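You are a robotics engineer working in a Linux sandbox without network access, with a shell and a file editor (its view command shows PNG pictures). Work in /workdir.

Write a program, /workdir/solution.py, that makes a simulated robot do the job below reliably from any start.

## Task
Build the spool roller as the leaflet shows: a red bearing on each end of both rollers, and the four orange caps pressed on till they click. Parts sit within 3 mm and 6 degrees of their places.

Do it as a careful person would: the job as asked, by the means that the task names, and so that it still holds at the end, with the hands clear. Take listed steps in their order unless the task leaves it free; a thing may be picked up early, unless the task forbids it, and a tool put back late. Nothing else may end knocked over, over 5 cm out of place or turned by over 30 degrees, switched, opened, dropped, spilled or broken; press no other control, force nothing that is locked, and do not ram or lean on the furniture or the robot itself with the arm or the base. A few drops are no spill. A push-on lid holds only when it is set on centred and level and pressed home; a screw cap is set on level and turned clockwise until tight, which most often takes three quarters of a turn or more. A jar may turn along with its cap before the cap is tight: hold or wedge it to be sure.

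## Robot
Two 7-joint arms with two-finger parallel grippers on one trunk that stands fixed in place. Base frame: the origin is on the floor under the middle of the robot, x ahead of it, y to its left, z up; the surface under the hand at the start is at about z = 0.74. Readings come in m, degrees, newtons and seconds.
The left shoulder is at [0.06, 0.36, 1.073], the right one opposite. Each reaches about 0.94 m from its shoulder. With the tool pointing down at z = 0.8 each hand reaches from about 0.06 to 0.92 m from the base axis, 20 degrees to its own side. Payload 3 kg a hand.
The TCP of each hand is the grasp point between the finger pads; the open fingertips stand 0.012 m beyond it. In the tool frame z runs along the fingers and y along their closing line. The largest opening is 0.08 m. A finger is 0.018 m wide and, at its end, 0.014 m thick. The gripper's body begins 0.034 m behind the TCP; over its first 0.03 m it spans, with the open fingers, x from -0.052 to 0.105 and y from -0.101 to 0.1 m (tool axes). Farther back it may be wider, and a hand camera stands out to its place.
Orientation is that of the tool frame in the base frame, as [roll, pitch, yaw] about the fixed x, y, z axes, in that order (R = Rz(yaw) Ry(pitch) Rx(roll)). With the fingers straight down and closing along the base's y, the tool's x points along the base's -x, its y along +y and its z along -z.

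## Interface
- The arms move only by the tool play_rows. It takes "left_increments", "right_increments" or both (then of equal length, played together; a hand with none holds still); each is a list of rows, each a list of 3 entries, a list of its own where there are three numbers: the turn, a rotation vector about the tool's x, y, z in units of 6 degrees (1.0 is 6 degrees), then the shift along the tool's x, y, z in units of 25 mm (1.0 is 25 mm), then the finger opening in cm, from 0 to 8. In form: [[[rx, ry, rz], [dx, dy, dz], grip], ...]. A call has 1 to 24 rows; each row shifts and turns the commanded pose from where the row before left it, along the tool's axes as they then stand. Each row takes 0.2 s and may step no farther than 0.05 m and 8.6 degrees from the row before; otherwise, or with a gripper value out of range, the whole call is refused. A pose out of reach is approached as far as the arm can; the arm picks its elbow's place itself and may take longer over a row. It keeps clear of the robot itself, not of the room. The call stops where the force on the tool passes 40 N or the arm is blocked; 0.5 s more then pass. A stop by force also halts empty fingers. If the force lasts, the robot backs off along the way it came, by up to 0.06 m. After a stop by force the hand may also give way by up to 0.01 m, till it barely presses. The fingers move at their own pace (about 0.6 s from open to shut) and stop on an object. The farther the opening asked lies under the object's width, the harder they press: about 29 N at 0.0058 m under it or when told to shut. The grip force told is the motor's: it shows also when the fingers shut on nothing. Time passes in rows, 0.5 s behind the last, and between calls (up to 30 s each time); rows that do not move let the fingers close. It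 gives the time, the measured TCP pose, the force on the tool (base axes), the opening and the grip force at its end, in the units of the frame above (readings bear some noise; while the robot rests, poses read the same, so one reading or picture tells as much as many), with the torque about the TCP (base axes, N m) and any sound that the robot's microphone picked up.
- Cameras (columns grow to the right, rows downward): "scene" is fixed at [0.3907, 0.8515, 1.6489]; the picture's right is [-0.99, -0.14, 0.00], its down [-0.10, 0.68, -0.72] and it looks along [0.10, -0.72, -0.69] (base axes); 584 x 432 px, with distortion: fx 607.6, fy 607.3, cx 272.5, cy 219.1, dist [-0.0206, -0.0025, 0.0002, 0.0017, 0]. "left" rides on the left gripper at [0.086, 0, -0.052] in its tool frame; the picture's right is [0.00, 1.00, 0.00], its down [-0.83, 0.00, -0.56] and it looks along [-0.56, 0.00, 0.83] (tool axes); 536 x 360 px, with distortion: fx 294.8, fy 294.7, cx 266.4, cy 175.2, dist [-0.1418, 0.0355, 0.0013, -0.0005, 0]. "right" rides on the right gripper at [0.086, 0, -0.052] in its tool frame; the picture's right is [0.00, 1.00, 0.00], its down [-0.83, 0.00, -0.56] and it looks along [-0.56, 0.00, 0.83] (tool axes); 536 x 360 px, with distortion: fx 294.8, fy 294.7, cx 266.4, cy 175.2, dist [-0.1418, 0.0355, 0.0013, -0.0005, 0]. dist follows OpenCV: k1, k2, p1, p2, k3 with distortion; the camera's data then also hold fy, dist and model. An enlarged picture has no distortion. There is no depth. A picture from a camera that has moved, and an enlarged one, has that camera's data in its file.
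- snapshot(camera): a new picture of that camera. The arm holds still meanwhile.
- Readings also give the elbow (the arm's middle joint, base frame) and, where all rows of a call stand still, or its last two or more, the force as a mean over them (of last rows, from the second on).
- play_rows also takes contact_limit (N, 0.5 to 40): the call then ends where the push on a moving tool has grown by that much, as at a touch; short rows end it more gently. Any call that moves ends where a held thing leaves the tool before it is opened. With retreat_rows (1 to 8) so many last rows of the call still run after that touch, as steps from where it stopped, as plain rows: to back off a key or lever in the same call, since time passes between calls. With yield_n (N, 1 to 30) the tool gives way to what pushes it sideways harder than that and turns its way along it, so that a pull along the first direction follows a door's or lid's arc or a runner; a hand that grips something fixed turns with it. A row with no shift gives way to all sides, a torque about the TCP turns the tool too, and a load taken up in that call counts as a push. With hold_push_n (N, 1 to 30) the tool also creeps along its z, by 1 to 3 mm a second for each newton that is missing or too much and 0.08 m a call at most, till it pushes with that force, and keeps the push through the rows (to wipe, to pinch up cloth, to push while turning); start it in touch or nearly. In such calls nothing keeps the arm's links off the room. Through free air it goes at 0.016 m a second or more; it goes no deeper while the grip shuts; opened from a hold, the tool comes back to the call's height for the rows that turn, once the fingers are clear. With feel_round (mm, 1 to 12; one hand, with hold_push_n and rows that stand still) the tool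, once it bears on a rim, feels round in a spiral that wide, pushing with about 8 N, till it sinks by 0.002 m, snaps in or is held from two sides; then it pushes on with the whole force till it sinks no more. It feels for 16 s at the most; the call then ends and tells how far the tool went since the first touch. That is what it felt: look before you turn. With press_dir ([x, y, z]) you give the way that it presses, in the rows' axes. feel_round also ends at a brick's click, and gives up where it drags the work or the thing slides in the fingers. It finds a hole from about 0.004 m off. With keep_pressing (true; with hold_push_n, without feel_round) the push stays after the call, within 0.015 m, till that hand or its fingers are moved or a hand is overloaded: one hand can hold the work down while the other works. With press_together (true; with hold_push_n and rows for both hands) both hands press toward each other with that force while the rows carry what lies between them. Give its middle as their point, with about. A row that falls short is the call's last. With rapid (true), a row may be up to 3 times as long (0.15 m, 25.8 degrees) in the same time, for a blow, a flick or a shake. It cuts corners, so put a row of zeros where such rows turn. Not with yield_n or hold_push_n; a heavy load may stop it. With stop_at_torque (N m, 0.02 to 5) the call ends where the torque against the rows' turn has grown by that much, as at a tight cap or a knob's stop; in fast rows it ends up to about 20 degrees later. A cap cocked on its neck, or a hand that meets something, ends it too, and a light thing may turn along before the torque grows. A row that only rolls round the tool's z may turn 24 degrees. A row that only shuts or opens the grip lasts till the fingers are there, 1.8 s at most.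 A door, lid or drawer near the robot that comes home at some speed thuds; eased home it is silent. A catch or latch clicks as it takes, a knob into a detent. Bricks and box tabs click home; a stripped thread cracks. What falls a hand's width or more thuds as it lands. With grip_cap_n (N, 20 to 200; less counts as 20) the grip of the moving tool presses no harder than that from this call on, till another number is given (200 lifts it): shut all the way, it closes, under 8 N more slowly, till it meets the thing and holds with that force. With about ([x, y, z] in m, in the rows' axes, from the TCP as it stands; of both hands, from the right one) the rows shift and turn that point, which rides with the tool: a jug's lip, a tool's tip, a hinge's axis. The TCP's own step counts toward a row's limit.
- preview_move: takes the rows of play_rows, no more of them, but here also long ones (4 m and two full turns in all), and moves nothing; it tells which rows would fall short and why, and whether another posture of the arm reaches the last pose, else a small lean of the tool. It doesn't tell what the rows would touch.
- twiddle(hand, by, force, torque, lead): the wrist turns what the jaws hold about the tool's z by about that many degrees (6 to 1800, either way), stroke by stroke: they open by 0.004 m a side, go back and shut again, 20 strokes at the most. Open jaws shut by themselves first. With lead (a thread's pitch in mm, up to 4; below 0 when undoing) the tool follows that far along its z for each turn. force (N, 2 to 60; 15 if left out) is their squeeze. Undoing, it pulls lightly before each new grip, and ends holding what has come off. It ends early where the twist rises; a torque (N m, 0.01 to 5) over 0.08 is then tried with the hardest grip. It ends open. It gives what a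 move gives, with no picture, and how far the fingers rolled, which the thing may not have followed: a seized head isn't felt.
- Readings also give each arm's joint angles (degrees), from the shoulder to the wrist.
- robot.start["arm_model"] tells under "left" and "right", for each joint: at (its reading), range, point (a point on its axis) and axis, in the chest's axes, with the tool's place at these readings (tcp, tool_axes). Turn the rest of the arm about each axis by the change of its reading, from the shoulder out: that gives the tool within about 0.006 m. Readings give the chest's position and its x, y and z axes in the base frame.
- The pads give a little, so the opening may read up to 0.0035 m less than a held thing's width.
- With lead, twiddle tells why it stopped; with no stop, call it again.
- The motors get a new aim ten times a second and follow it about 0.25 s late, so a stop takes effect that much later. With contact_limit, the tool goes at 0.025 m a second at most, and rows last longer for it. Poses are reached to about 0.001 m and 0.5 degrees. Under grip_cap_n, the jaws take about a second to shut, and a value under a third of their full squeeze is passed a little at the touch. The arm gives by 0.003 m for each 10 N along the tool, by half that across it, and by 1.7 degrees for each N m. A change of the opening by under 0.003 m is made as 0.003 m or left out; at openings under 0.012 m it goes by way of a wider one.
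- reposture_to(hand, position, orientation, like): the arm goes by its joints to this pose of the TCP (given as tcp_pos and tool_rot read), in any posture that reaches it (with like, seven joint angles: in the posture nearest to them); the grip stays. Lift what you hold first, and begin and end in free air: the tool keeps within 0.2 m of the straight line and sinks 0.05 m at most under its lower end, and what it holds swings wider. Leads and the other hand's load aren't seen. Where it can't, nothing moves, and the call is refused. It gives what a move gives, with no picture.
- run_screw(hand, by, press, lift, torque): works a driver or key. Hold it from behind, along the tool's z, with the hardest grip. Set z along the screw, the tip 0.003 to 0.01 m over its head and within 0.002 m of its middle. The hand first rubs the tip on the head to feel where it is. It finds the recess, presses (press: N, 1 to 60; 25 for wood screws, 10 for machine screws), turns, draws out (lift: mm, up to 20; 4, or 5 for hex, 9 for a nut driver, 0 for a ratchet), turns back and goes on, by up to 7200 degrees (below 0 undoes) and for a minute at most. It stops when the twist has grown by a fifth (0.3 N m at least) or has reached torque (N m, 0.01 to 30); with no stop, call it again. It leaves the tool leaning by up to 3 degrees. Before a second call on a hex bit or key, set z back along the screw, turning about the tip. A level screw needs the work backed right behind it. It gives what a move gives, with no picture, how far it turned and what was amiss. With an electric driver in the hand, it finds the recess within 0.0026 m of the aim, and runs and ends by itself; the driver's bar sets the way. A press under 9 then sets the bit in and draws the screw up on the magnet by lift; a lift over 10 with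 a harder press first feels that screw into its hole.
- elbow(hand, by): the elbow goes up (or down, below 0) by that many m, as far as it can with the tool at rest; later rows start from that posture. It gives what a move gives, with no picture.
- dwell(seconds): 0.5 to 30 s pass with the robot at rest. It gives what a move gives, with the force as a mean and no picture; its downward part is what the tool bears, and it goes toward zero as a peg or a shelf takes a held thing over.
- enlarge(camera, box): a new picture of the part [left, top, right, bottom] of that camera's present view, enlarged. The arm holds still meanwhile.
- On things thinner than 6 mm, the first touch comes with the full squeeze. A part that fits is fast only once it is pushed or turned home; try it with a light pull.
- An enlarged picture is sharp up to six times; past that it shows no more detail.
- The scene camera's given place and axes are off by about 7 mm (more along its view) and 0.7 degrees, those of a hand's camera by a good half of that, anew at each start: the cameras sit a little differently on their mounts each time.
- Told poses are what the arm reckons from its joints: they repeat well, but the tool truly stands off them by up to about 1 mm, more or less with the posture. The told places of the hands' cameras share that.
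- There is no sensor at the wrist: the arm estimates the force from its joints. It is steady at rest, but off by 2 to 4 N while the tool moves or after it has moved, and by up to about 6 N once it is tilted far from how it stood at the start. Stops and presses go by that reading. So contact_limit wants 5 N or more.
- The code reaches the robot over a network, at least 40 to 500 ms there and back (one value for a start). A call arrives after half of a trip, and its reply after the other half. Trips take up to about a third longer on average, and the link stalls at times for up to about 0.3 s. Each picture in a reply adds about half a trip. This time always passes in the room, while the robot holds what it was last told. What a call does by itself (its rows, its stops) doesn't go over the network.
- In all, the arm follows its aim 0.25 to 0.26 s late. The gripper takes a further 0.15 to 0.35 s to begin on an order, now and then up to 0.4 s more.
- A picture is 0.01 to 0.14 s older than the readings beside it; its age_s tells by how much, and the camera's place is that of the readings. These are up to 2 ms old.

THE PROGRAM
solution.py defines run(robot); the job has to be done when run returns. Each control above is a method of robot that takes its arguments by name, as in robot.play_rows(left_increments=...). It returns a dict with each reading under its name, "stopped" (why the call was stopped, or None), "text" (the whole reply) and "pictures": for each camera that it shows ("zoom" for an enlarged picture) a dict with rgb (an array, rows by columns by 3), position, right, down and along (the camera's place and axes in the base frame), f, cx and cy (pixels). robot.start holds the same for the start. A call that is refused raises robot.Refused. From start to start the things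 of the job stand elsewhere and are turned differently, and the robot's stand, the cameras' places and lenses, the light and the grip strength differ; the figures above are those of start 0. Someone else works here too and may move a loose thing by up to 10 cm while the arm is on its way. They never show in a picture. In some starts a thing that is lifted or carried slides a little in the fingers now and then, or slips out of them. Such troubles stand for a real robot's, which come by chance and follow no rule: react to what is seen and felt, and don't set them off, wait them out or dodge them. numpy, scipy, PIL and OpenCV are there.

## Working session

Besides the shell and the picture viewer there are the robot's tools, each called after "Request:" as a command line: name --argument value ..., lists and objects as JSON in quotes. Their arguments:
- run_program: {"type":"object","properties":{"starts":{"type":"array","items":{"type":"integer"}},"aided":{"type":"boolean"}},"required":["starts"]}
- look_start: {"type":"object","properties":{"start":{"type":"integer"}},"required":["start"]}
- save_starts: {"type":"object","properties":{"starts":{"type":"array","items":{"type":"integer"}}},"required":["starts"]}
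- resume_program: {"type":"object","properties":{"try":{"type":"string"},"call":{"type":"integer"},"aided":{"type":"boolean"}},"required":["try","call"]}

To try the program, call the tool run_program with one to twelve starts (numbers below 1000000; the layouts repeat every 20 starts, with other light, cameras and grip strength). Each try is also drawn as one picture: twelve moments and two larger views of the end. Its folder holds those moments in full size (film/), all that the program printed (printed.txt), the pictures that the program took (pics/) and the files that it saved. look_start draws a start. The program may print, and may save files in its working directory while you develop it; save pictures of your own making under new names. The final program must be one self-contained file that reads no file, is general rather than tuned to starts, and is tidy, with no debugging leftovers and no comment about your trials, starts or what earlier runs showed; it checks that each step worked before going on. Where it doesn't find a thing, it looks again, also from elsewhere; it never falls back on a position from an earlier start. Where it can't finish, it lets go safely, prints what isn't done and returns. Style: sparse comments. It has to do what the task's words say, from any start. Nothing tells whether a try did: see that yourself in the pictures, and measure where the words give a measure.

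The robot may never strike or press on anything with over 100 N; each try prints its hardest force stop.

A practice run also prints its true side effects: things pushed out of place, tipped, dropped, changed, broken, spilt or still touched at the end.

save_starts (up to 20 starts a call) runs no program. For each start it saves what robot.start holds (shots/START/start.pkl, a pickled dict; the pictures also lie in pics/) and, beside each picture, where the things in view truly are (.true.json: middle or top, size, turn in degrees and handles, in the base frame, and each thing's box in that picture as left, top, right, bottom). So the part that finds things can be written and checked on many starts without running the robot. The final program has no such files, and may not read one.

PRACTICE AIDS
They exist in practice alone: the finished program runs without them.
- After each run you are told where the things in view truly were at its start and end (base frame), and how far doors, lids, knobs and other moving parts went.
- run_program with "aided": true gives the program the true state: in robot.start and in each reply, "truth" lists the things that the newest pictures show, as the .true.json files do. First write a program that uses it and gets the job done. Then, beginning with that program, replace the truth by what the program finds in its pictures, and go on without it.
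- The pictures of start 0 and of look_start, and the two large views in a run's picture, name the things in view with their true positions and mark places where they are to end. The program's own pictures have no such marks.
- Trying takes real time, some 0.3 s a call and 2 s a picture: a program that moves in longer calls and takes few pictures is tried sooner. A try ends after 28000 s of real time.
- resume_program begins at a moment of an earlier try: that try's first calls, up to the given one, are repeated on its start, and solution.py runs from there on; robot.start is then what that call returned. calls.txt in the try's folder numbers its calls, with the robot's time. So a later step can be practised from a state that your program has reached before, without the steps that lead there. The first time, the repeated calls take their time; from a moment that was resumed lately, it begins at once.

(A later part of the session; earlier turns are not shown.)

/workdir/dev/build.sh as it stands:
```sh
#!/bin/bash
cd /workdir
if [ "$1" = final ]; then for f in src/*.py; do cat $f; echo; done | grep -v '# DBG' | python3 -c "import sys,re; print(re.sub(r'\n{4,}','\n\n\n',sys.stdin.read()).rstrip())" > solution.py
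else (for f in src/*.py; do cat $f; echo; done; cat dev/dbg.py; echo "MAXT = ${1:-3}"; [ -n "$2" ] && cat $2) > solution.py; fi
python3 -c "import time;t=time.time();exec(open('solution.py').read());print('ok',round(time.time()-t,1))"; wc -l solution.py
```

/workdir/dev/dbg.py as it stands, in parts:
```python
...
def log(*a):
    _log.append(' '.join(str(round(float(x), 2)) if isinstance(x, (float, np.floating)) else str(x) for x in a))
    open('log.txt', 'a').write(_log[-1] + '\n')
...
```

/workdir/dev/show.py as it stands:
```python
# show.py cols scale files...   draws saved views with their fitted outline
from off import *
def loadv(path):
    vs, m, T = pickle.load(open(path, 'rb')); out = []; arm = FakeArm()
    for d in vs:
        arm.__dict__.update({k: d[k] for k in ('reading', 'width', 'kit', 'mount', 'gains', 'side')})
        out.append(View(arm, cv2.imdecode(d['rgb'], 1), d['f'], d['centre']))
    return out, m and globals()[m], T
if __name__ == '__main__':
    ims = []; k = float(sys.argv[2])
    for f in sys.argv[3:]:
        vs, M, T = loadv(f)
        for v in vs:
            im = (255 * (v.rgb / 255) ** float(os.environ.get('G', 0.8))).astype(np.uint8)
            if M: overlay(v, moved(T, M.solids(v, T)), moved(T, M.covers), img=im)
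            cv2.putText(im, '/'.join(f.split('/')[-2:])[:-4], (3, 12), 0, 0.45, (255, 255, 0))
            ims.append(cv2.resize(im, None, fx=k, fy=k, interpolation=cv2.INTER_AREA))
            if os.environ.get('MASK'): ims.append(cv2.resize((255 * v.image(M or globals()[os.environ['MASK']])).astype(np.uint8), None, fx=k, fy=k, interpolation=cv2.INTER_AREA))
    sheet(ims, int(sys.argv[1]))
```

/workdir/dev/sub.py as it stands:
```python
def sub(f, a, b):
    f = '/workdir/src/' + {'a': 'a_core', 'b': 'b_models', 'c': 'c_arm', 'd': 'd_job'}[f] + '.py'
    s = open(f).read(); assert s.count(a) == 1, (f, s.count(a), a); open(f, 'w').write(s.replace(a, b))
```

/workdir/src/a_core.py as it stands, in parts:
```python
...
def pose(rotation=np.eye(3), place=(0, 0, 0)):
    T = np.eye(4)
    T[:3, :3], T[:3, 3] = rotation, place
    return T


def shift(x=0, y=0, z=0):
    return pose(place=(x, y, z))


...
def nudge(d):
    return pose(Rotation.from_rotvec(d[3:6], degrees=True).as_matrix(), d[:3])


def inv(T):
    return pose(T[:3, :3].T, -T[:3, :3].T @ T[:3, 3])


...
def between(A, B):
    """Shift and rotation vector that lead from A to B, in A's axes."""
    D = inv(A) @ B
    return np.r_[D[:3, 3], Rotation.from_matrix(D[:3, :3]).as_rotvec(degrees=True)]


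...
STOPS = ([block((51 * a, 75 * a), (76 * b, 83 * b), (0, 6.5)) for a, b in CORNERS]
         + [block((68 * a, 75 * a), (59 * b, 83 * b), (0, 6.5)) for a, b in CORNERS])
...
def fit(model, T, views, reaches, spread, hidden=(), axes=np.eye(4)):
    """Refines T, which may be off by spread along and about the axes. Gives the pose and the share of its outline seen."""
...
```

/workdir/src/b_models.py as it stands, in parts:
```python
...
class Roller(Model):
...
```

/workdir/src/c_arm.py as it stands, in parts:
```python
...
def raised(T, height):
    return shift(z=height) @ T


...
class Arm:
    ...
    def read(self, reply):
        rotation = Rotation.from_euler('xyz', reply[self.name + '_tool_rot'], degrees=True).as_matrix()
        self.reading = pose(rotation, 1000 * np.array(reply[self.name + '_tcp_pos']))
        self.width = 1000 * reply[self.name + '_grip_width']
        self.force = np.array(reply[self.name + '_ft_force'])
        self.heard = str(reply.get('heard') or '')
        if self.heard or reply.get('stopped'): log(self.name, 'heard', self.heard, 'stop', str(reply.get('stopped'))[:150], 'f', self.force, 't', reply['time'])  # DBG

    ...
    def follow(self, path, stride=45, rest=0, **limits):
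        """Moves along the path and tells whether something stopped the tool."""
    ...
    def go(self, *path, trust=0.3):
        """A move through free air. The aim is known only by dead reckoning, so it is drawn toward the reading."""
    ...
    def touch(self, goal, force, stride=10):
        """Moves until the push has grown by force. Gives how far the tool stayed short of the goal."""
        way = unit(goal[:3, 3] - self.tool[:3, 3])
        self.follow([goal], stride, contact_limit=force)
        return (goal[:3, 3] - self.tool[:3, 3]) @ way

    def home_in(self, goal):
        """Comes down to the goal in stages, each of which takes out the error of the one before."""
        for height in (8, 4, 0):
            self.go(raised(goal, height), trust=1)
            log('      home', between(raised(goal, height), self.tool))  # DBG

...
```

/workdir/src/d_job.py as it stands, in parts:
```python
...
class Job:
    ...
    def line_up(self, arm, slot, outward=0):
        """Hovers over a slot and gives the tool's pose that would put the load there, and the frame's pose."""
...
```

View /workdir/pics/m.png

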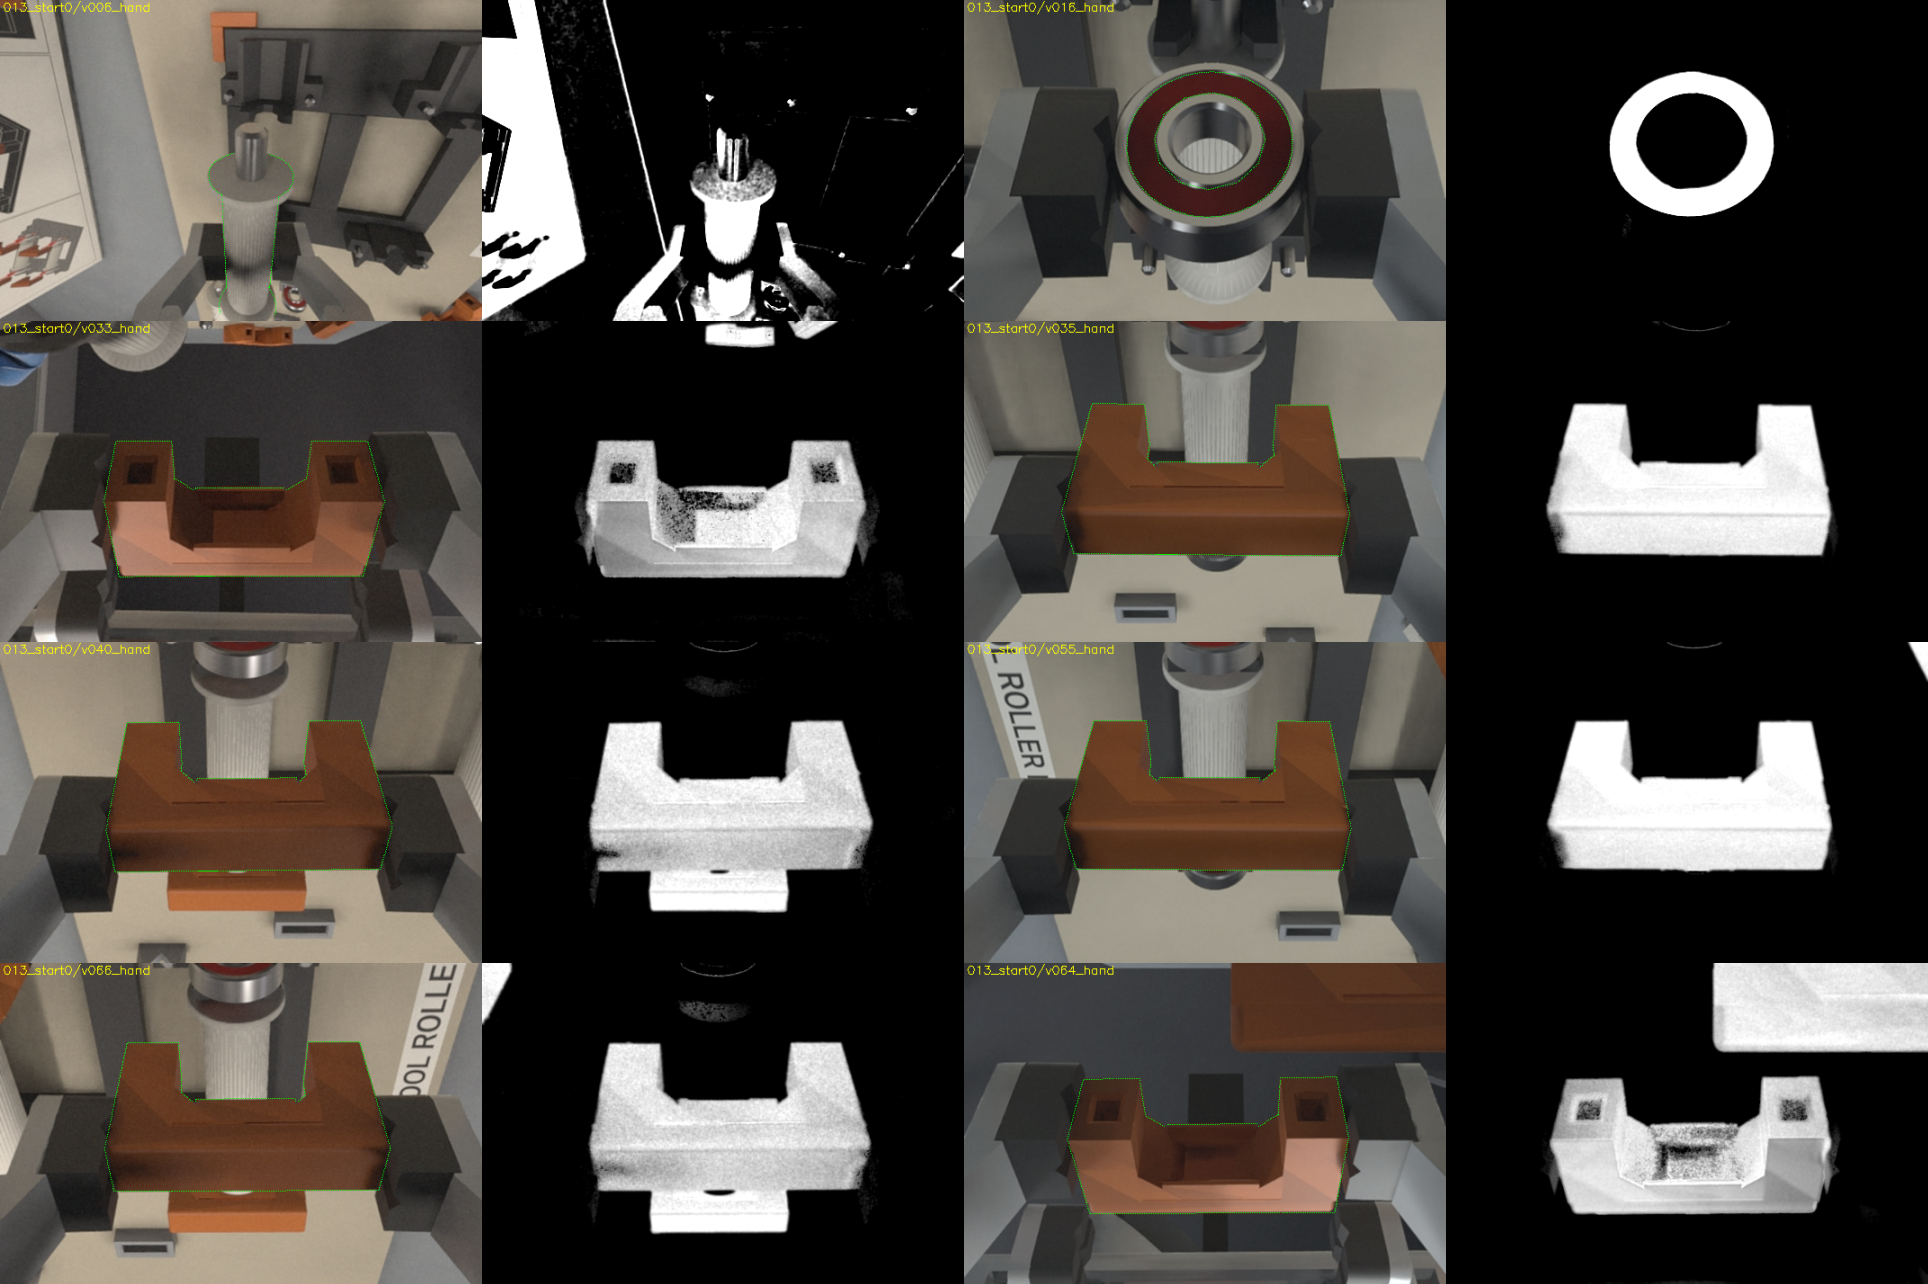

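```bash
cd /workdir && awk '{print}' runs/013_start0/calls.txt | sed -n '1,3p;250,268p' | cut -c1-200
cat > dev/t10.py <<'EOF'
from show import *
R='/workdir/runs/013_start0/'
for f in ('v006_hand','v008_hand','v012_hand'):
    (v,),M,T=loadv(R+f+'.pkl')
    tool=v.tool
    a=inv(tool)@T
    T0=tool@pose(np.round(a[:3,:3]),(0,0,4)) if abs(a[2,2])>.99 else tool@shift(0,0,4)@pose(Rotation.align_vectors([[np.sign(a[0,1]),0,0]],[a[:3,1]])[0].as_matrix()@a[:3,:3])
    for fine,reaches in ((1.5,(3,1.5,1.5,.8)),(5,(3,1.5,1.5,.8)),(5,(2,1.5,1,.8))):
        Roller.fine=fine
        T2,sh=fit(Roller,T0,[v],reaches,(5,0.5,5,1,12,1),(),tool); b=inv(tool)@T2
        print(f,a[:3,3],a[:3,1]*57.3,'|',fine,b[:3,3],b[:3,1]*57.3,round(sh,2))
EOF
cd dev; python3 t10.py
```

```text
1 2.8 s play_rows
2 4.9 s play_rows
3 5.1 s enlarge
250 360.1 s enlarge
251 361.7 s play_rows
252 363.1 s play_rows
253 364.6 s play_rows
254 366.1 s play_rows
255 367.6 s play_rows
256 369.3 s play_rows
257 369.5 s enlarge
258 369.8 s enlarge
259 371.4 s play_rows
260 372.8 s play_rows
261 374.3 s play_rows
262 375.7 s play_rows
263 377.2 s play_rows
264 378.9 s play_rows
265 379.1 s enlarge
266 379.4 s enlarge
267 380.9 s play_rows
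268 382.4 s play_rows
v006_hand [-0.74  0.49  2.99] [-57.04  -0.26  -5.43] | 1.5 [-1.11  0.41  4.64] [-57.27  -0.41  -1.67] 0.72
v006_hand [-0.74  0.49  2.99] [-57.04  -0.26  -5.43] | 5 [-0.83  0.37  3.09] [-57.04  -0.41  -5.39] 0.94
v006_hand [-0.74  0.49  2.99] [-57.04  -0.26  -5.43] | 5 [-1.31  0.4   4.96] [-57.27  -0.44  -1.81] 0.72
v008_hand [-1.93  0.29  4.33] [-57.3   -0.39   0.41] | 1.5 [-1.79  0.43  4.46] [-57.29  -0.16   0.87] 1.0
v008_hand [-1.93  0.29  4.33] [-57.3   -0.39   0.41] | 5 [-2.24  0.34  5.01] [-57.29  -0.34   0.95] 0.98
v008_hand [-1.93  0.29  4.33] [-57.3   -0.39   0.41] | 5 [-2.02  0.38  4.77] [-57.29  -0.26   0.93] 0.98
v012_hand [ 1.05 -0.03  4.23] [-57.29  -0.34   0.98] | 1.5 [ 0.87 -0.04  4.38] [-57.29  -0.33   0.9 ] 0.93
v012_hand [ 1.05 -0.03  4.23] [-57.29  -0.34   0.98] | 5 [ 1.03 -0.04  4.26] [-57.29  -0.36   0.97] 0.96
v012_hand [ 1.05 -0.03  4.23] [-57.29  -0.34   0.98] | 5 [ 0.97 -0.05  4.31] [-57.29  -0.37   0.95] 0.95
```

```bash
cd /workdir && cat > dev/x1.py <<'EOF'

def run(robot):
    robot.start['pictures'] = {'right': None}
    arm = Arm(robot, 'right', -1); arm.opening = 0
    arm.aim = arm.reading
    top = arm.tool.copy()
    goal = raised(top, -10)
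    def back():
        arm.go(raised(arm.tool, top[2,3]-arm.tool[2,3]), trust=0.4)
    for x, y in ((0, 0), (1, 0), (-1, 0), (-2, 0), (-1, 1), (-1, -1), (-1, 2), (-1, -2)):
        g = shift(x, y) @ goal
        arm.go(raised(g, 12), trust=0.4); arm.go(raised(g, 9), trust=0.4)
        out = []
        for f in (7, 14):
            s = arm.touch(raised(g, -4), f, 3) - 4
            out.append((arm.tool[:3, 3] - g[:3, 3]).round(2))
            if s < 3: break
        print(x, y, *out, arm.force)
        back()
    for x, y in ((1.5, 0), (-1, 2.5), (-3, -2)):
        g = shift(x, y) @ goal
        arm.go(raised(g, 12), trust=0.4); arm.go(raised(g, 8), trust=0.4)
        r = robot.play_rows(right_increments=[[[0,0,0],[0,0,0],0]]*2, hold_push_n=10, feel_round=3)
        arm.read(r); arm.aim = arm.reading
        print('feel', x, y, (arm.tool[:3, 3] - g[:3, 3]).round(2), r['time'], r['text'][:400])
        back()
EOF
dev/build.sh 1 dev/x1.py
```

```text
ok 0.4
1315 solution.py
```

Request:
resume_program --try "013_start0" --call 253

```text
start 0: the program ran to its end; ended at 449 s after 51 calls; force stops 0; side effects: roller cap1 is still touched; picture: runs/014_start0/film.png
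truly, at the start (base frame, m): white roller middle [0.66, 0.125, 0.771], turned -178.0 degrees; white roller middle [0.66, -0.285, 0.771], turned -178.0 degrees; red ball bearing middle [0.585, 0.07, 0.765], turned -180.0 degrees; red ball bearing middle [0.585, 0.15, 0.765], turned -180.0 degrees; red ball bearing middle [0.585, -0.23, 0.765], turned -180.0 degrees; red ball bearing middle [0.585, -0.31, 0.765], turned -180.0 degrees; orange bearing cap middle [0.452, 0.064, 0.757], turned -158.0 degrees; orange bearing cap middle [0.489, 0.222, 0.758], turned 58.0 degrees; orange bearing cap middle [0.537, -0.241, 0.758], turned 161.0 degrees; orange bearing cap middle [0.486, -0.316, 0.758], turned -37.0 degrees; black roller frame middle [0.58, -0.08, 0.769], turned -90.0 degrees; spool roller kit board middle [0.58, -0.08, 0.753], turned -90.0 degrees
truly, at the end (base frame, m): white roller middle [0.538, -0.08, 0.784], turned 180.0 degrees; white roller middle [0.621, -0.081, 0.781], turned 180.0 degrees; red ball bearing middle [0.538, -0.031, 0.784], turned -180.0 degrees; red ball bearing middle [0.622, -0.031, 0.781], turned -179.0 degrees; red ball bearing middle [0.537, -0.129, 0.784], turned 179.0 degrees; red ball bearing middle [0.621, -0.13, 0.781], turned -180.0 degrees; orange bearing cap middle [0.451, 0.065, 0.757], turned -157.0 degrees; orange bearing cap middle [0.621, -0.129, 0.796], turned 90.0 degrees; orange bearing cap middle [0.622, -0.031, 0.788], turned -90.0 degrees; orange bearing cap middle [0.486, -0.316, 0.758], turned -38.0 degrees; black roller frame middle [0.579, -0.08, 0.771], turned -90.0 degrees; spool roller kit board middle [0.58, -0.08, 0.753], turned -90.0 degrees; leaflet middle [0.876, -0.1, 0.873], turned -106.0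 degrees
0 0 [-0.3  0.2  5.3] [-0.2  0.   1.2] [-1.7 -1.4 11.3]
1 0 [-0.8 -0.3  5.8] [-0.5  0.   5.9] [-0.3 -0.2  0.7]
-1 0 [0.5 0.  1.5] [2.4 0.4 0.5]
-2 0 [ 1.  -0.4  5.6] [ 0.9 -0.4  0.3] [ 5.1 -0.6 -2.3]
-1 1 [0.  0.  7.4] [ 0.1 -0.5  6.7] [ 2.  -0.1  0.4]
-1 -1 [-0.2  1.4  3.6] [-0.1  1.2  2.8] [1.3 2.2 0.3]
-1 2 [ 0.1 -1.   7.2] [ 0.1 -1.   7.1] [ 0.5 -1.1  0.6]
-1 -2 [0.1 0.  9.1] [0.2 0.1 9. ] [ 0.4 -0.2  1.4]
feel 1.5 0 [-2.   0.1  2.8] 427.0 time: 427.0
left_tcp_pos: [0.4003, 0.5598, 1.0205]
left_tool_rot: [179.6, 0.0, 134.8]
left_ft_force: [-0.2, 2.7, 0.5]
left_mean force: [-0.34, 2.61, 0.57]
left_moment: [-0.29, 0.01, -0.12]
left_grip_width: 0.0618
left_grip_force: 0.0
left_joint angles: [-8.8, -25.0, -21.5, 150.7, -11.3, 52.8, -66.8]
left_elbow: [-0.008, 0.3799, 1.3921]
right_tcp_pos: [0.622, -0.1291, 0.802]
right_tool_rot: [179.3,
feel -1 2.5 [ 0.6 -2.2  2.4] 436.9 time: 436.9
left_tcp_pos: [0.4003, 0.5599, 1.0205]
left_tool_rot: [179.6, 0.0, 134.8]
left_ft_force: [-0.4, 2.5, 0.2]
left_mean force: [-0.38, 2.76, 0.2]
left_moment: [-0.25, 0.0, -0.02]
left_grip_width: 0.0618
left_grip_force: 0.0
left_joint angles: [-8.8, -25.0, -21.5, 150.7, -11.3, 52.8, -66.8]
left_elbow: [-0.008, 0.3799, 1.3921]
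right_tcp_pos: [0.6221, -0.1289, 0.8016]
right_tool_rot: [177.7,
feel -3 -2 [2.4 2.5 2. ] 447.4 time: 447.4
left_tcp_pos: [0.4003, 0.5599, 1.0205]
left_tool_rot: [179.6, 0.0, 134.8]
left_ft_force: [-0.7, 2.8, 0.0]
left_mean force: [-0.6, 2.52, 0.15]
left_moment: [-0.21, -0.04, -0.07]
left_grip_width: 0.0618
left_grip_force: 0.1
left_joint angles: [-8.8, -25.0, -21.5, 150.7, -11.3, 52.9, -66.8]
left_elbow: [-0.008, 0.3799, 1.3921]
right_tcp_pos: [0.6219, -0.1287, 0.8012]
right_tool_rot: [177.
```

```bash
cd /workdir/dev && python3 - <<'EOF'
from sub import sub
sub('c', '''    def home_in(self, goal):
        """Comes down to the goal in stages, each of which takes out the error of the one before."""
        for height in (8, 4, 0):
            self.go(raised(goal, height), trust=1)
            log('      home', between(raised(goal, height), self.tool))  # DBG

''', '')
sub('c', "def go(self, *path, trust=0.3):", "def go(self, *path):")
sub('c', "nudge(trust * error)", "nudge(0.4 * error)")
sub('c', "self.follow(path, rest=3)", "self.follow(path, rest=2)")
sub('d', "arm.go(tool @ shift(z=-28), trust=1)", "arm.go(tool @ shift(z=-28))")
sub('d', "taker.go(takes[0] @ shift(z=-18), trust=1)", "taker.go(takes[0] @ shift(z=-18))")
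sub('d', """            arm.home_in(raised(goal, 23))
            short = arm.touch(raised(goal, -2), 6) - 2
            log(arm.name, 'roller short', short, between(goal, arm.tool))  # DBG
            if short < 2.5:
                break
            arm.go(raised(goal, 30))
""", """            arm.go(raised(goal, 23))
            short = arm.touch(raised(goal, -2), 6) - 2
            log(arm.name, 'roller short', short, between(goal, arm.tool))  # DBG
            if short < 6:
                break
            arm.go(raised(arm.tool, 10))
""")
sub('d', "arm.home_in(raised(goal, 20))", "arm.go(raised(goal, 20))")
sub('d', """        for x, y in ((0, 0), (0, 0), (0, 1), (0, -1), (1, 0), (-1, 0), (0, 2), (0, -2)):
            goal, frame = self.line_up(arm, slot)
            goal = shift(x, y) @ goal
            arm.home_in(raised(goal, 10))
            short = arm.touch(raised(goal, -1), 7, 3) - 1
""", """        for x, y in ((0, 0), (0, 1.3), (0, -1.3), (0, 0), (1.3, 0), (-1.3, 0), (0, 0), (0, 2.5), (0, -2.5)):
            if x == y == 0:
                centred, frame = self.line_up(arm, slot)
            goal = shift(x, y) @ centred
            arm.go(raised(goal, 10))
            short = arm.touch(raised(goal, -3), 13, 3) - 3
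""")
sub('d', "            arm.go(raised(goal, 25))\n", "            arm.go(raised(arm.tool, 8))\n")
sub('d', "spread, hidden = (5, 0.5, 5, 1, 12, 1), STOPS if model is Cap else []", "spread, hidden = (5, 0.5, 5, 1, 12, 1), []")
EOF
./build.sh 2
```

```text
ok 0.6
1284 solution.py
```

Request:
run_program --starts '[1,3,18,12]' --aided true

```text
start 1: the program ran to its end; ended at 311 s after 203 calls; force stops 0; side effects: none; picture: runs/015_start1/film.png
truly, at the start (base frame, m): white roller middle [0.51, 0.075, 0.771], turned -178.0 degrees; white roller middle [0.51, -0.335, 0.771], turned -178.0 degrees; red ball bearing middle [0.435, 0.02, 0.765], turned 180.0 degrees; red ball bearing middle [0.435, 0.1, 0.765], turned 180.0 degrees; red ball bearing middle [0.435, -0.28, 0.765], turned 180.0 degrees; red ball bearing middle [0.435, -0.36, 0.765], turned 180.0 degrees; orange bearing cap middle [0.296, -0.131, 0.753], turned 179.0 degrees; orange bearing cap middle [0.417, 0.176, 0.758], turned 96.0 degrees; orange bearing cap middle [0.334, -0.289, 0.758], turned -88.0 degrees; orange bearing cap middle [0.31, -0.349, 0.758], turned 170.0 degrees; leaflet middle [0.716, -0.126, 0.873], turned -95.0 degrees; blue cloth middle [0.614, 0.315, 0.763], its own corners [[0.537, 0.339, 0.741], [0.544, 0.226, 0.747], [0.691, 0.349, 0.741], [0.598, 0.377, 0.758]], 21% lying open; black roller frame middle [0.43, -0.13, 0.769], turned -90.0 degrees; spool roller kit board middle [0.43, -0.13, 0.753], turned -90.0 degrees
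truly, at the end (base frame, m): white roller middle [0.388, -0.13, 0.78], turned -180.0 degrees; white roller middle [0.472, -0.13, 0.78], turned -180.0 degrees; red ball bearing middle [0.435, 0.02, 0.765], turned 0.0 degrees; red ball bearing middle [0.435, 0.1, 0.765], turned 0.0 degrees; red ball bearing middle [0.435, -0.28, 0.765], turned 4.0 degrees; red ball bearing middle [0.435, -0.36, 0.765], turned 4.0 degrees; orange bearing cap middle [0.296, -0.131, 0.753], turned 180.0 degrees; orange bearing cap middle [0.417, 0.176, 0.758], turned 98.0 degrees; orange bearing cap middle [0.334, -0.289, 0.758], turned -89.0 degrees; orange bearing cap middle [0.31, -0.349, 0.758], turned 170.0 degrees; blue cloth middle [0.614, 0.315, 0.763], its own corners [[0.537, 0.339, 0.741], [0.544, 0.226, 0.747], [0.691, 0.349, 0.741], [0.598, 0.377, 0.758]], 21% lying open
Starting a step over: the roller is not in its notches.
Starting a step over: the roller is not in its notches.
Starting a step over: the roller is not in its notches.
Giving up: too many.
Not done: roller, bearing, bearing, bearing, bearing, cap, cap, cap, cap

start 3: the program ran to its end; ended at 223 s after 127 calls; force stops 0; side effects: roller0 is still touched; picture: runs/015_start3/film.png
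truly, at the start (base frame, m): white roller middle [0.51, 0.125, 0.771], turned -177.0 degrees; white roller middle [0.51, -0.285, 0.771], turned -177.0 degrees; red ball bearing middle [0.435, 0.07, 0.765], turned -179.0 degrees; red ball bearing middle [0.435, 0.15, 0.765], turned -179.0 degrees; red ball bearing middle [0.435, -0.23, 0.765], turned -179.0 degrees; red ball bearing middle [0.435, -0.31, 0.765], turned -179.0 degrees; orange bearing cap middle [0.309, 0.083, 0.758], turned 171.0 degrees; orange bearing cap middle [0.435, 0.181, 0.758], turned 82.0 degrees; orange bearing cap middle [0.28, -0.239, 0.752], turned 142.0 degrees; orange bearing cap middle [0.324, -0.314, 0.758], turned 121.0 degrees; leaflet middle [0.722, 0.007, 0.873], turned -82.0 degrees; blue cloth middle [0.614, 0.365, 0.763], its own corners [[0.537, 0.389, 0.741], [0.544, 0.276, 0.747], [0.691, 0.399, 0.741], [0.598, 0.427, 0.758]], 21% lying open; black roller frame middle [0.43, -0.08, 0.769], turned -90.0 degrees; spool roller kit board middle [0.43, -0.08, 0.753], turned -90.0 degrees
truly, at the end (base frame, m): white roller middle [0.399, 0.561, 1.018], turned -117.0 degrees; white roller middle [0.472, -0.078, 0.78], turned -180.0 degrees; red ball bearing middle [0.435, 0.07, 0.765], turned -175.0 degrees; red ball bearing middle [0.435, 0.15, 0.765], turned -175.0 degrees; red ball bearing middle [0.435, -0.23, 0.765], turned -175.0 degrees; red ball bearing middle [0.435, -0.31, 0.765], turned -175.0 degrees; orange bearing cap middle [0.309, 0.083, 0.758], turned 171.0 degrees; orange bearing cap middle [0.435, 0.181, 0.758], turned 83.0 degrees; orange bearing cap middle [0.28, -0.239, 0.752], turned 142.0 degrees; orange bearing cap middle [0.324, -0.314, 0.758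], turned 122.0 degrees; blue cloth middle [0.614, 0.365, 0.763], its own corners [[0.537, 0.389, 0.741], [0.544, 0.276, 0.747], [0.691, 0.399, 0.741], [0.598, 0.427, 0.758]], 21% lying open
Starting a step over: the roller is not in its notches.
Starting a step over: the left arm cannot reach its goal.
Starting a step over: the left arm cannot reach its goal.
Giving up: too many.
Not done: roller, roller, bearing, bearing, bearing, bearing, cap, cap, cap, cap

start 18: the program ran to its end; ended at 708 s after 571 calls; force stops 1, the hardest at 40 N; side effects: none; picture: runs/015_start18/film.png
truly, at the start (base frame, m): white roller middle [0.56, 0.125, 0.771], turned -180.0 degrees; white roller middle [0.56, -0.285, 0.771], turned -180.0 degrees; red ball bearing middle [0.485, 0.07, 0.765], turned 179.0 degrees; red ball bearing middle [0.485, 0.15, 0.765], turned 179.0 degrees; red ball bearing middle [0.485, -0.23, 0.765], turned 179.0 degrees; red ball bearing middle [0.485, -0.31, 0.765], turned 179.0 degrees; orange bearing cap middle [0.51, 0.025, 0.758], turned -88.0 degrees; orange bearing cap middle [0.332, 0.174, 0.752], turned -159.0 degrees; orange bearing cap middle [0.41, -0.23, 0.764], turned -90.0 degrees; orange bearing cap middle [0.441, -0.349, 0.758], turned 67.0 degrees; black roller frame middle [0.48, -0.08, 0.769], turned -90.0 degrees; leaflet middle [0.736, -0.199, 0.873], turned -87.0 degrees; spool roller kit board middle [0.48, -0.08, 0.753], turned -90.0 degrees; blue cloth middle [0.664, 0.365, 0.763], its own corners [[0.587, 0.389, 0.741], [0.594, 0.276, 0.747], [0.741, 0.399, 0.741], [0.648, 0.427, 0.758]], 21% lying open
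truly, at the end (base frame, m): 
Starting a step over: the left arm was stopped on its way.
Starting a step over: no cap can be grasped.
Starting a step over: no cap can be grasped.
Giving up: too many.
Not done: cap

start 12: the program ran to its end; ended at 238 s after 127 calls; force stops 0; side effects: roller0 is still touched; picture: runs/015_start12/film.png
truly, at the start (base frame, m): white roller middle [0.66, 0.125, 0.771], turned -179.0 degrees; white roller middle [0.66, -0.285, 0.771], turned -179.0 degrees; red ball bearing middle [0.585, 0.07, 0.765], turned 179.0 degrees; red ball bearing middle [0.585, 0.15, 0.765], turned 179.0 degrees; red ball bearing middle [0.585, -0.23, 0.765], turned 179.0 degrees; red ball bearing middle [0.585, -0.31, 0.765], turned 179.0 degrees; orange bearing cap middle [0.513, 0.035, 0.758], turned -92.0 degrees; orange bearing cap middle [0.618, 0.243, 0.758], turned 90.0 degrees; orange bearing cap middle [0.51, -0.23, 0.764], turned -90.0 degrees; orange bearing cap middle [0.463, -0.335, 0.758], turned 0.0 degrees; black roller frame middle [0.58, -0.08, 0.769], turned -90.0 degrees; spool roller kit board middle [0.58, -0.08, 0.753], turned -90.0 degrees; blue cloth middle [0.764, 0.365, 0.763], its own corners [[0.687, 0.388, 0.741], [0.694, 0.276, 0.747], [0.841, 0.399, 0.741], [0.748, 0.426, 0.758]], 21% lying open; leaflet middle [0.883, -0.065, 0.873], turned -93.0 degrees
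truly, at the end (base frame, m): white roller middle [0.4, 0.559, 1.016], turned -136.0 degrees; white roller middle [0.622, -0.079, 0.78], turned 0.0 degrees; red ball bearing middle [0.585, 0.07, 0.765], turned 179.0 degrees; red ball bearing middle [0.585, 0.15, 0.765], turned 179.0 degrees; red ball bearing middle [0.585, -0.23, 0.765], turned 179.0 degrees; red ball bearing middle [0.585, -0.31, 0.765], turned 179.0 degrees; orange bearing cap middle [0.513, 0.035, 0.758], turned -93.0 degrees; orange bearing cap middle [0.618, 0.243, 0.758], turned 90.0 degrees; orange bearing cap middle [0.51, -0.23, 0.764], turned -90.0 degrees; orange bearing cap middle [0.463, -0.335, 0.758], turned 0.0 degrees
Starting a step over: the roller is not in its notches.
Starting a step over: the left arm cannot reach its goal.
Starting a step over: the left arm cannot reach its goal.
Giving up: too many.
Not done: roller, roller, bearing, bearing, bearing, bearing, cap, cap, cap, cap
```

```bash
cd /workdir && cat > dev/lg.sh <<'EOF'
#!/bin/bash
grep -v '^   ?' /workdir/runs/$1/log.txt | sed 's/stopped in row.* f \[/f [/; s/  */ /g; s/<run_path>.//' | cut -c1-${W:-170}
EOF
chmod +x dev/lg.sh; for s in 1 3 12; do echo "--- $s"; dev/lg.sh 015_start$s | grep -E 'cal|offset|TROUBLE|short|go err|plan|lay|in hand|sees roller'; done; ls -la --time-style=full-iso runs/015_start*/log.txt
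```

```text
--- 1
left cal 0.98 [ 6.92 2.46 5.47 0.09 -0.12 -0.69] [ 429.72 -129.68 751.1 ]
left sees roller [ 79.93 205.44 19.06] tilt 89.0 [-0.5 0.8 -0.8]
right cal 1.0 [ 0.73 -0.52 -3.16 -0.2 0.18 -0.25] [ 430.28 -129.82 751.83]
right sees roller [ 80.09 -204.84 18.39] tilt 90.0 [ 0. 0.2 -0.8]
plan right roller [ 80.09 -204.84 18.39] cost 1.8 1.0 lean 12 twist 15
right in hand [-0.92 -0.27 0.79 -0.05 -1.38 0.21] 0.71
right roller short -1.17 [ 0.11 0.19 1.18 0.21 0.07 -0.04]
right offset roller [-0.47 3.45 -2.6 -1.49 -0. 0.27] 0.75
plan left roller [ 79.93 205.44 19.06] cost 2.3 1.0 lean 12 twist -15
left in hand [ 0.25 0.16 -0.68 0.02 -0.77 0.03] 0.98
left roller short 0.98 [-0.34 0.02 -0.99 -0.2 -0.03 -0.18]
left offset roller [-0.25 -4.85 -2.76 0.27 -0. 0.32] 0.65
TROUBLE Trouble: the roller is not in its notches
left sees roller [-40.81 -9.04 27.44] tilt 86.0 [ 0.9 -7.7 -1.5]
plan left roller [-40.81 -9.04 27.44] cost 0.6 0.0 lean 4 twist -11
left in hand [ 2.01 -0.51 1.37 -0.06 -0.93 0.48] 0.83
left roller short -0.39 [-0.54 -0.1 0.4 0.1 0.02 0.02]
left offset roller [-0.33 -4.15 -3.24 0.53 -0. 0.24] 0.7
TROUBLE Trouble: the roller is not in its notches
left sees roller [-40.83 -9.64 27.58] tilt 87.0 [ 0.9 -9.3 -1.3]
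plan left roller [-40.83 -9.64 27.58] cost 0.5 0.0 lean 3 twist -11
left in hand [ 3.64 -0.03 0.47 -0.12 -2.36 -0.04] 0.89
left roller short 0.23 [-0.33 0.13 -0.25 -0.19 0.09 -0.35]
left offset roller [-0.38 -5.18 -3.1 0.91 -0. 0.2 ] 0.6
TROUBLE Trouble: the roller is not in its notches
left go error [-3.32 2.62 1.3 0.2 0.3 0.5 ]
--- 3
left cal 0.95 [-2.19 -8.61 10.76 0.29 -0.08 0.52] [430.84 -79.88 751.7 ]
left sees roller [ 79.93 205.23 18.85] tilt 89.0 [ 0.2 0.6 -0.5]
right cal 0.97 [ 2.67 -0.66 -0.43 -0.13 0.51 0.08] [430.84 -79.88 751.71]
right sees roller [ 80.14 -204.97 18.34] tilt 90.0 [ 0.6 -0. -0.9]
plan right roller [ 80.14 -204.97 18.34] cost 1.8 1.0 lean 12 twist 15
right in hand [-0.72 -0.44 0.67 0.28 0.01 0.87] 0.79
right roller short -0.61 [ 0.2 -0.21 0.62 0. -0.16 0.12]
right offset roller [-0.11 3.7 -2.54 -1.78 -0. 0.35] 0.75
TROUBLE Trouble: the roller is not in its notches
left sees roller [ 79.9 205.15 19.37] tilt 89.0 [0.2 0.5 0.1]
plan left roller [ 79.9 205.15 19.37] cost 2.3 1.0 lean 12 twist -15
left in hand [-0.56 0.6 1.65 -0.08 0.07 -0.72] 0.81
left go error [-0.53 0.9 -3.33 -0.2 0.11 0.12]
left go error [-0.73 0.7 -3.23 -0.3 -0.09 0.02]
left go error [-0.83 0.6 -3.13 -0.2 -0.19 0.12]
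TROUBLE Trouble: the left arm cannot reach its goal
left lay down [-50. 190. 14.5] lean 0.19
left go error [ 1.75 -3. 8.51 0.7 0.11 -0.12]
left sees roller [-50.09 191.05 12.98] tilt 89.0 [ 0.3 0. -1.3]
plan left roller [-50.09 191.05 12.98] cost 0.6 0.0 lean 1 twist -16
left in hand [ 1.48 0.61 -1.63 -0.1 -2.34 -1.6 ] 0.92
left go error [-2.43 -0.15 -3.42 -0.07 -0.56 0.06]
left go error [-3.26 -0.13 -2.66 -0.18 -0.26 0.26]
left go error [-2.77 -0.14 -2.53 -0.07 -0.16 0.16]
TROUBLE Trouble: the left arm cannot reach its goal
left go error [ 5.44 1.06 -2.5 -0.4 1.1 -0.1 ]
--- 12
left cal 0.96 [-2.01 -4.13 -7.24 0.16 -0.09 -0.04] [579.98 -80.15 751.43]
left sees roller [ 80.16 205.46 18.52] tilt 89.0 [-0. 0.4 -1.1]
right cal 1.0 [ 2.02 1.14 1.28 -0.32 -0.07 0.4 ] [580.35 -80.41 751.51]
right sees roller [ 80.07 -204.91 18.73] tilt 90.0 [-0. -0.5 -0.8]
plan right roller [ 80.07 -204.91 18.73] cost 1.8 1.0 lean 12 twist 15
right in hand [-1.11 -0.06 1.16 0.25 -1.07 0.16] 0.76
right roller short -1.37 [-0.63 -0.1 1.36 -0.1 0.05 0.24]
right offset roller [-0.04 4.11 -2.84 -1.37 0. 0.06] 0.78
TROUBLE Trouble: the roller is not in its notches
left sees roller [ 80.83 204.92 17.92] tilt 89.0 [ 0.6 -0.2 -1.7]
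left sees roller [42.75 -0.88 27.43] tilt 89.0 [ 0.7 -1. -1.1]
plan left roller [ 80.83 204.92 17.92] cost 2.3 1.0 lean 12 twist -15
left in hand [ 0.45 0.51 -1.21 -0.03 -2.26 -1.24] 0.73
left go error [-0.16 0.85 -4.5 -0.26 -0.46 0.23]
left go error [-0.35 1.16 -4.51 -0.04 -0.36 -0.17]
left go error [-0.56 1.26 -4.41 -0.14 -0.36 -0.17]
TROUBLE Trouble: the left arm cannot reach its goal
left lay down [-85. 250. 14.5] lean 2.36
left go error [ 2.56 -3.63 6.93 0.56 0.94 -0.08]
left sees roller [-85.92 249.89 13.73] tilt 90.0 [-0.2 -0.3 -0.8]
plan left roller [-85.92 249.89 13.73] cost 0.5 0.0 lean 0 twist -16
left in hand [ 0.6 0.09 -0.18 0.13 -0.21 -0.15] 0.98
left go error [-0.15 1. -4.39 -0.2 -0.19 0.05]
left go error [-0.65 1.7 -3.99 -0. -0.09 0.05]
left go error [-0.95 0.5 -3.99 -0.3 -0.09 -0.05]
TROUBLE Trouble: the left arm cannot reach its goal
left go error [ 0.99 0.71 5.9 -0. 0.8 0.3 ]
-rw-r--r-- 1 agent agent 10157 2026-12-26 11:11:17.046539738 +0000 runs/015_start1/log.txt
-rw-r--r-- 1 agent agent  6400 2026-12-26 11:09:22.051848545 +0000 runs/015_start12/log.txt
-rw-r--r-- 1 agent agent 19506 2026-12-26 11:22:03.890567021 +0000 runs/015_start18/log.txt
-rw-r--r-- 1 agent agent  6313 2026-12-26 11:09:09.350534352 +0000 runs/015_start3/log.txt
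```

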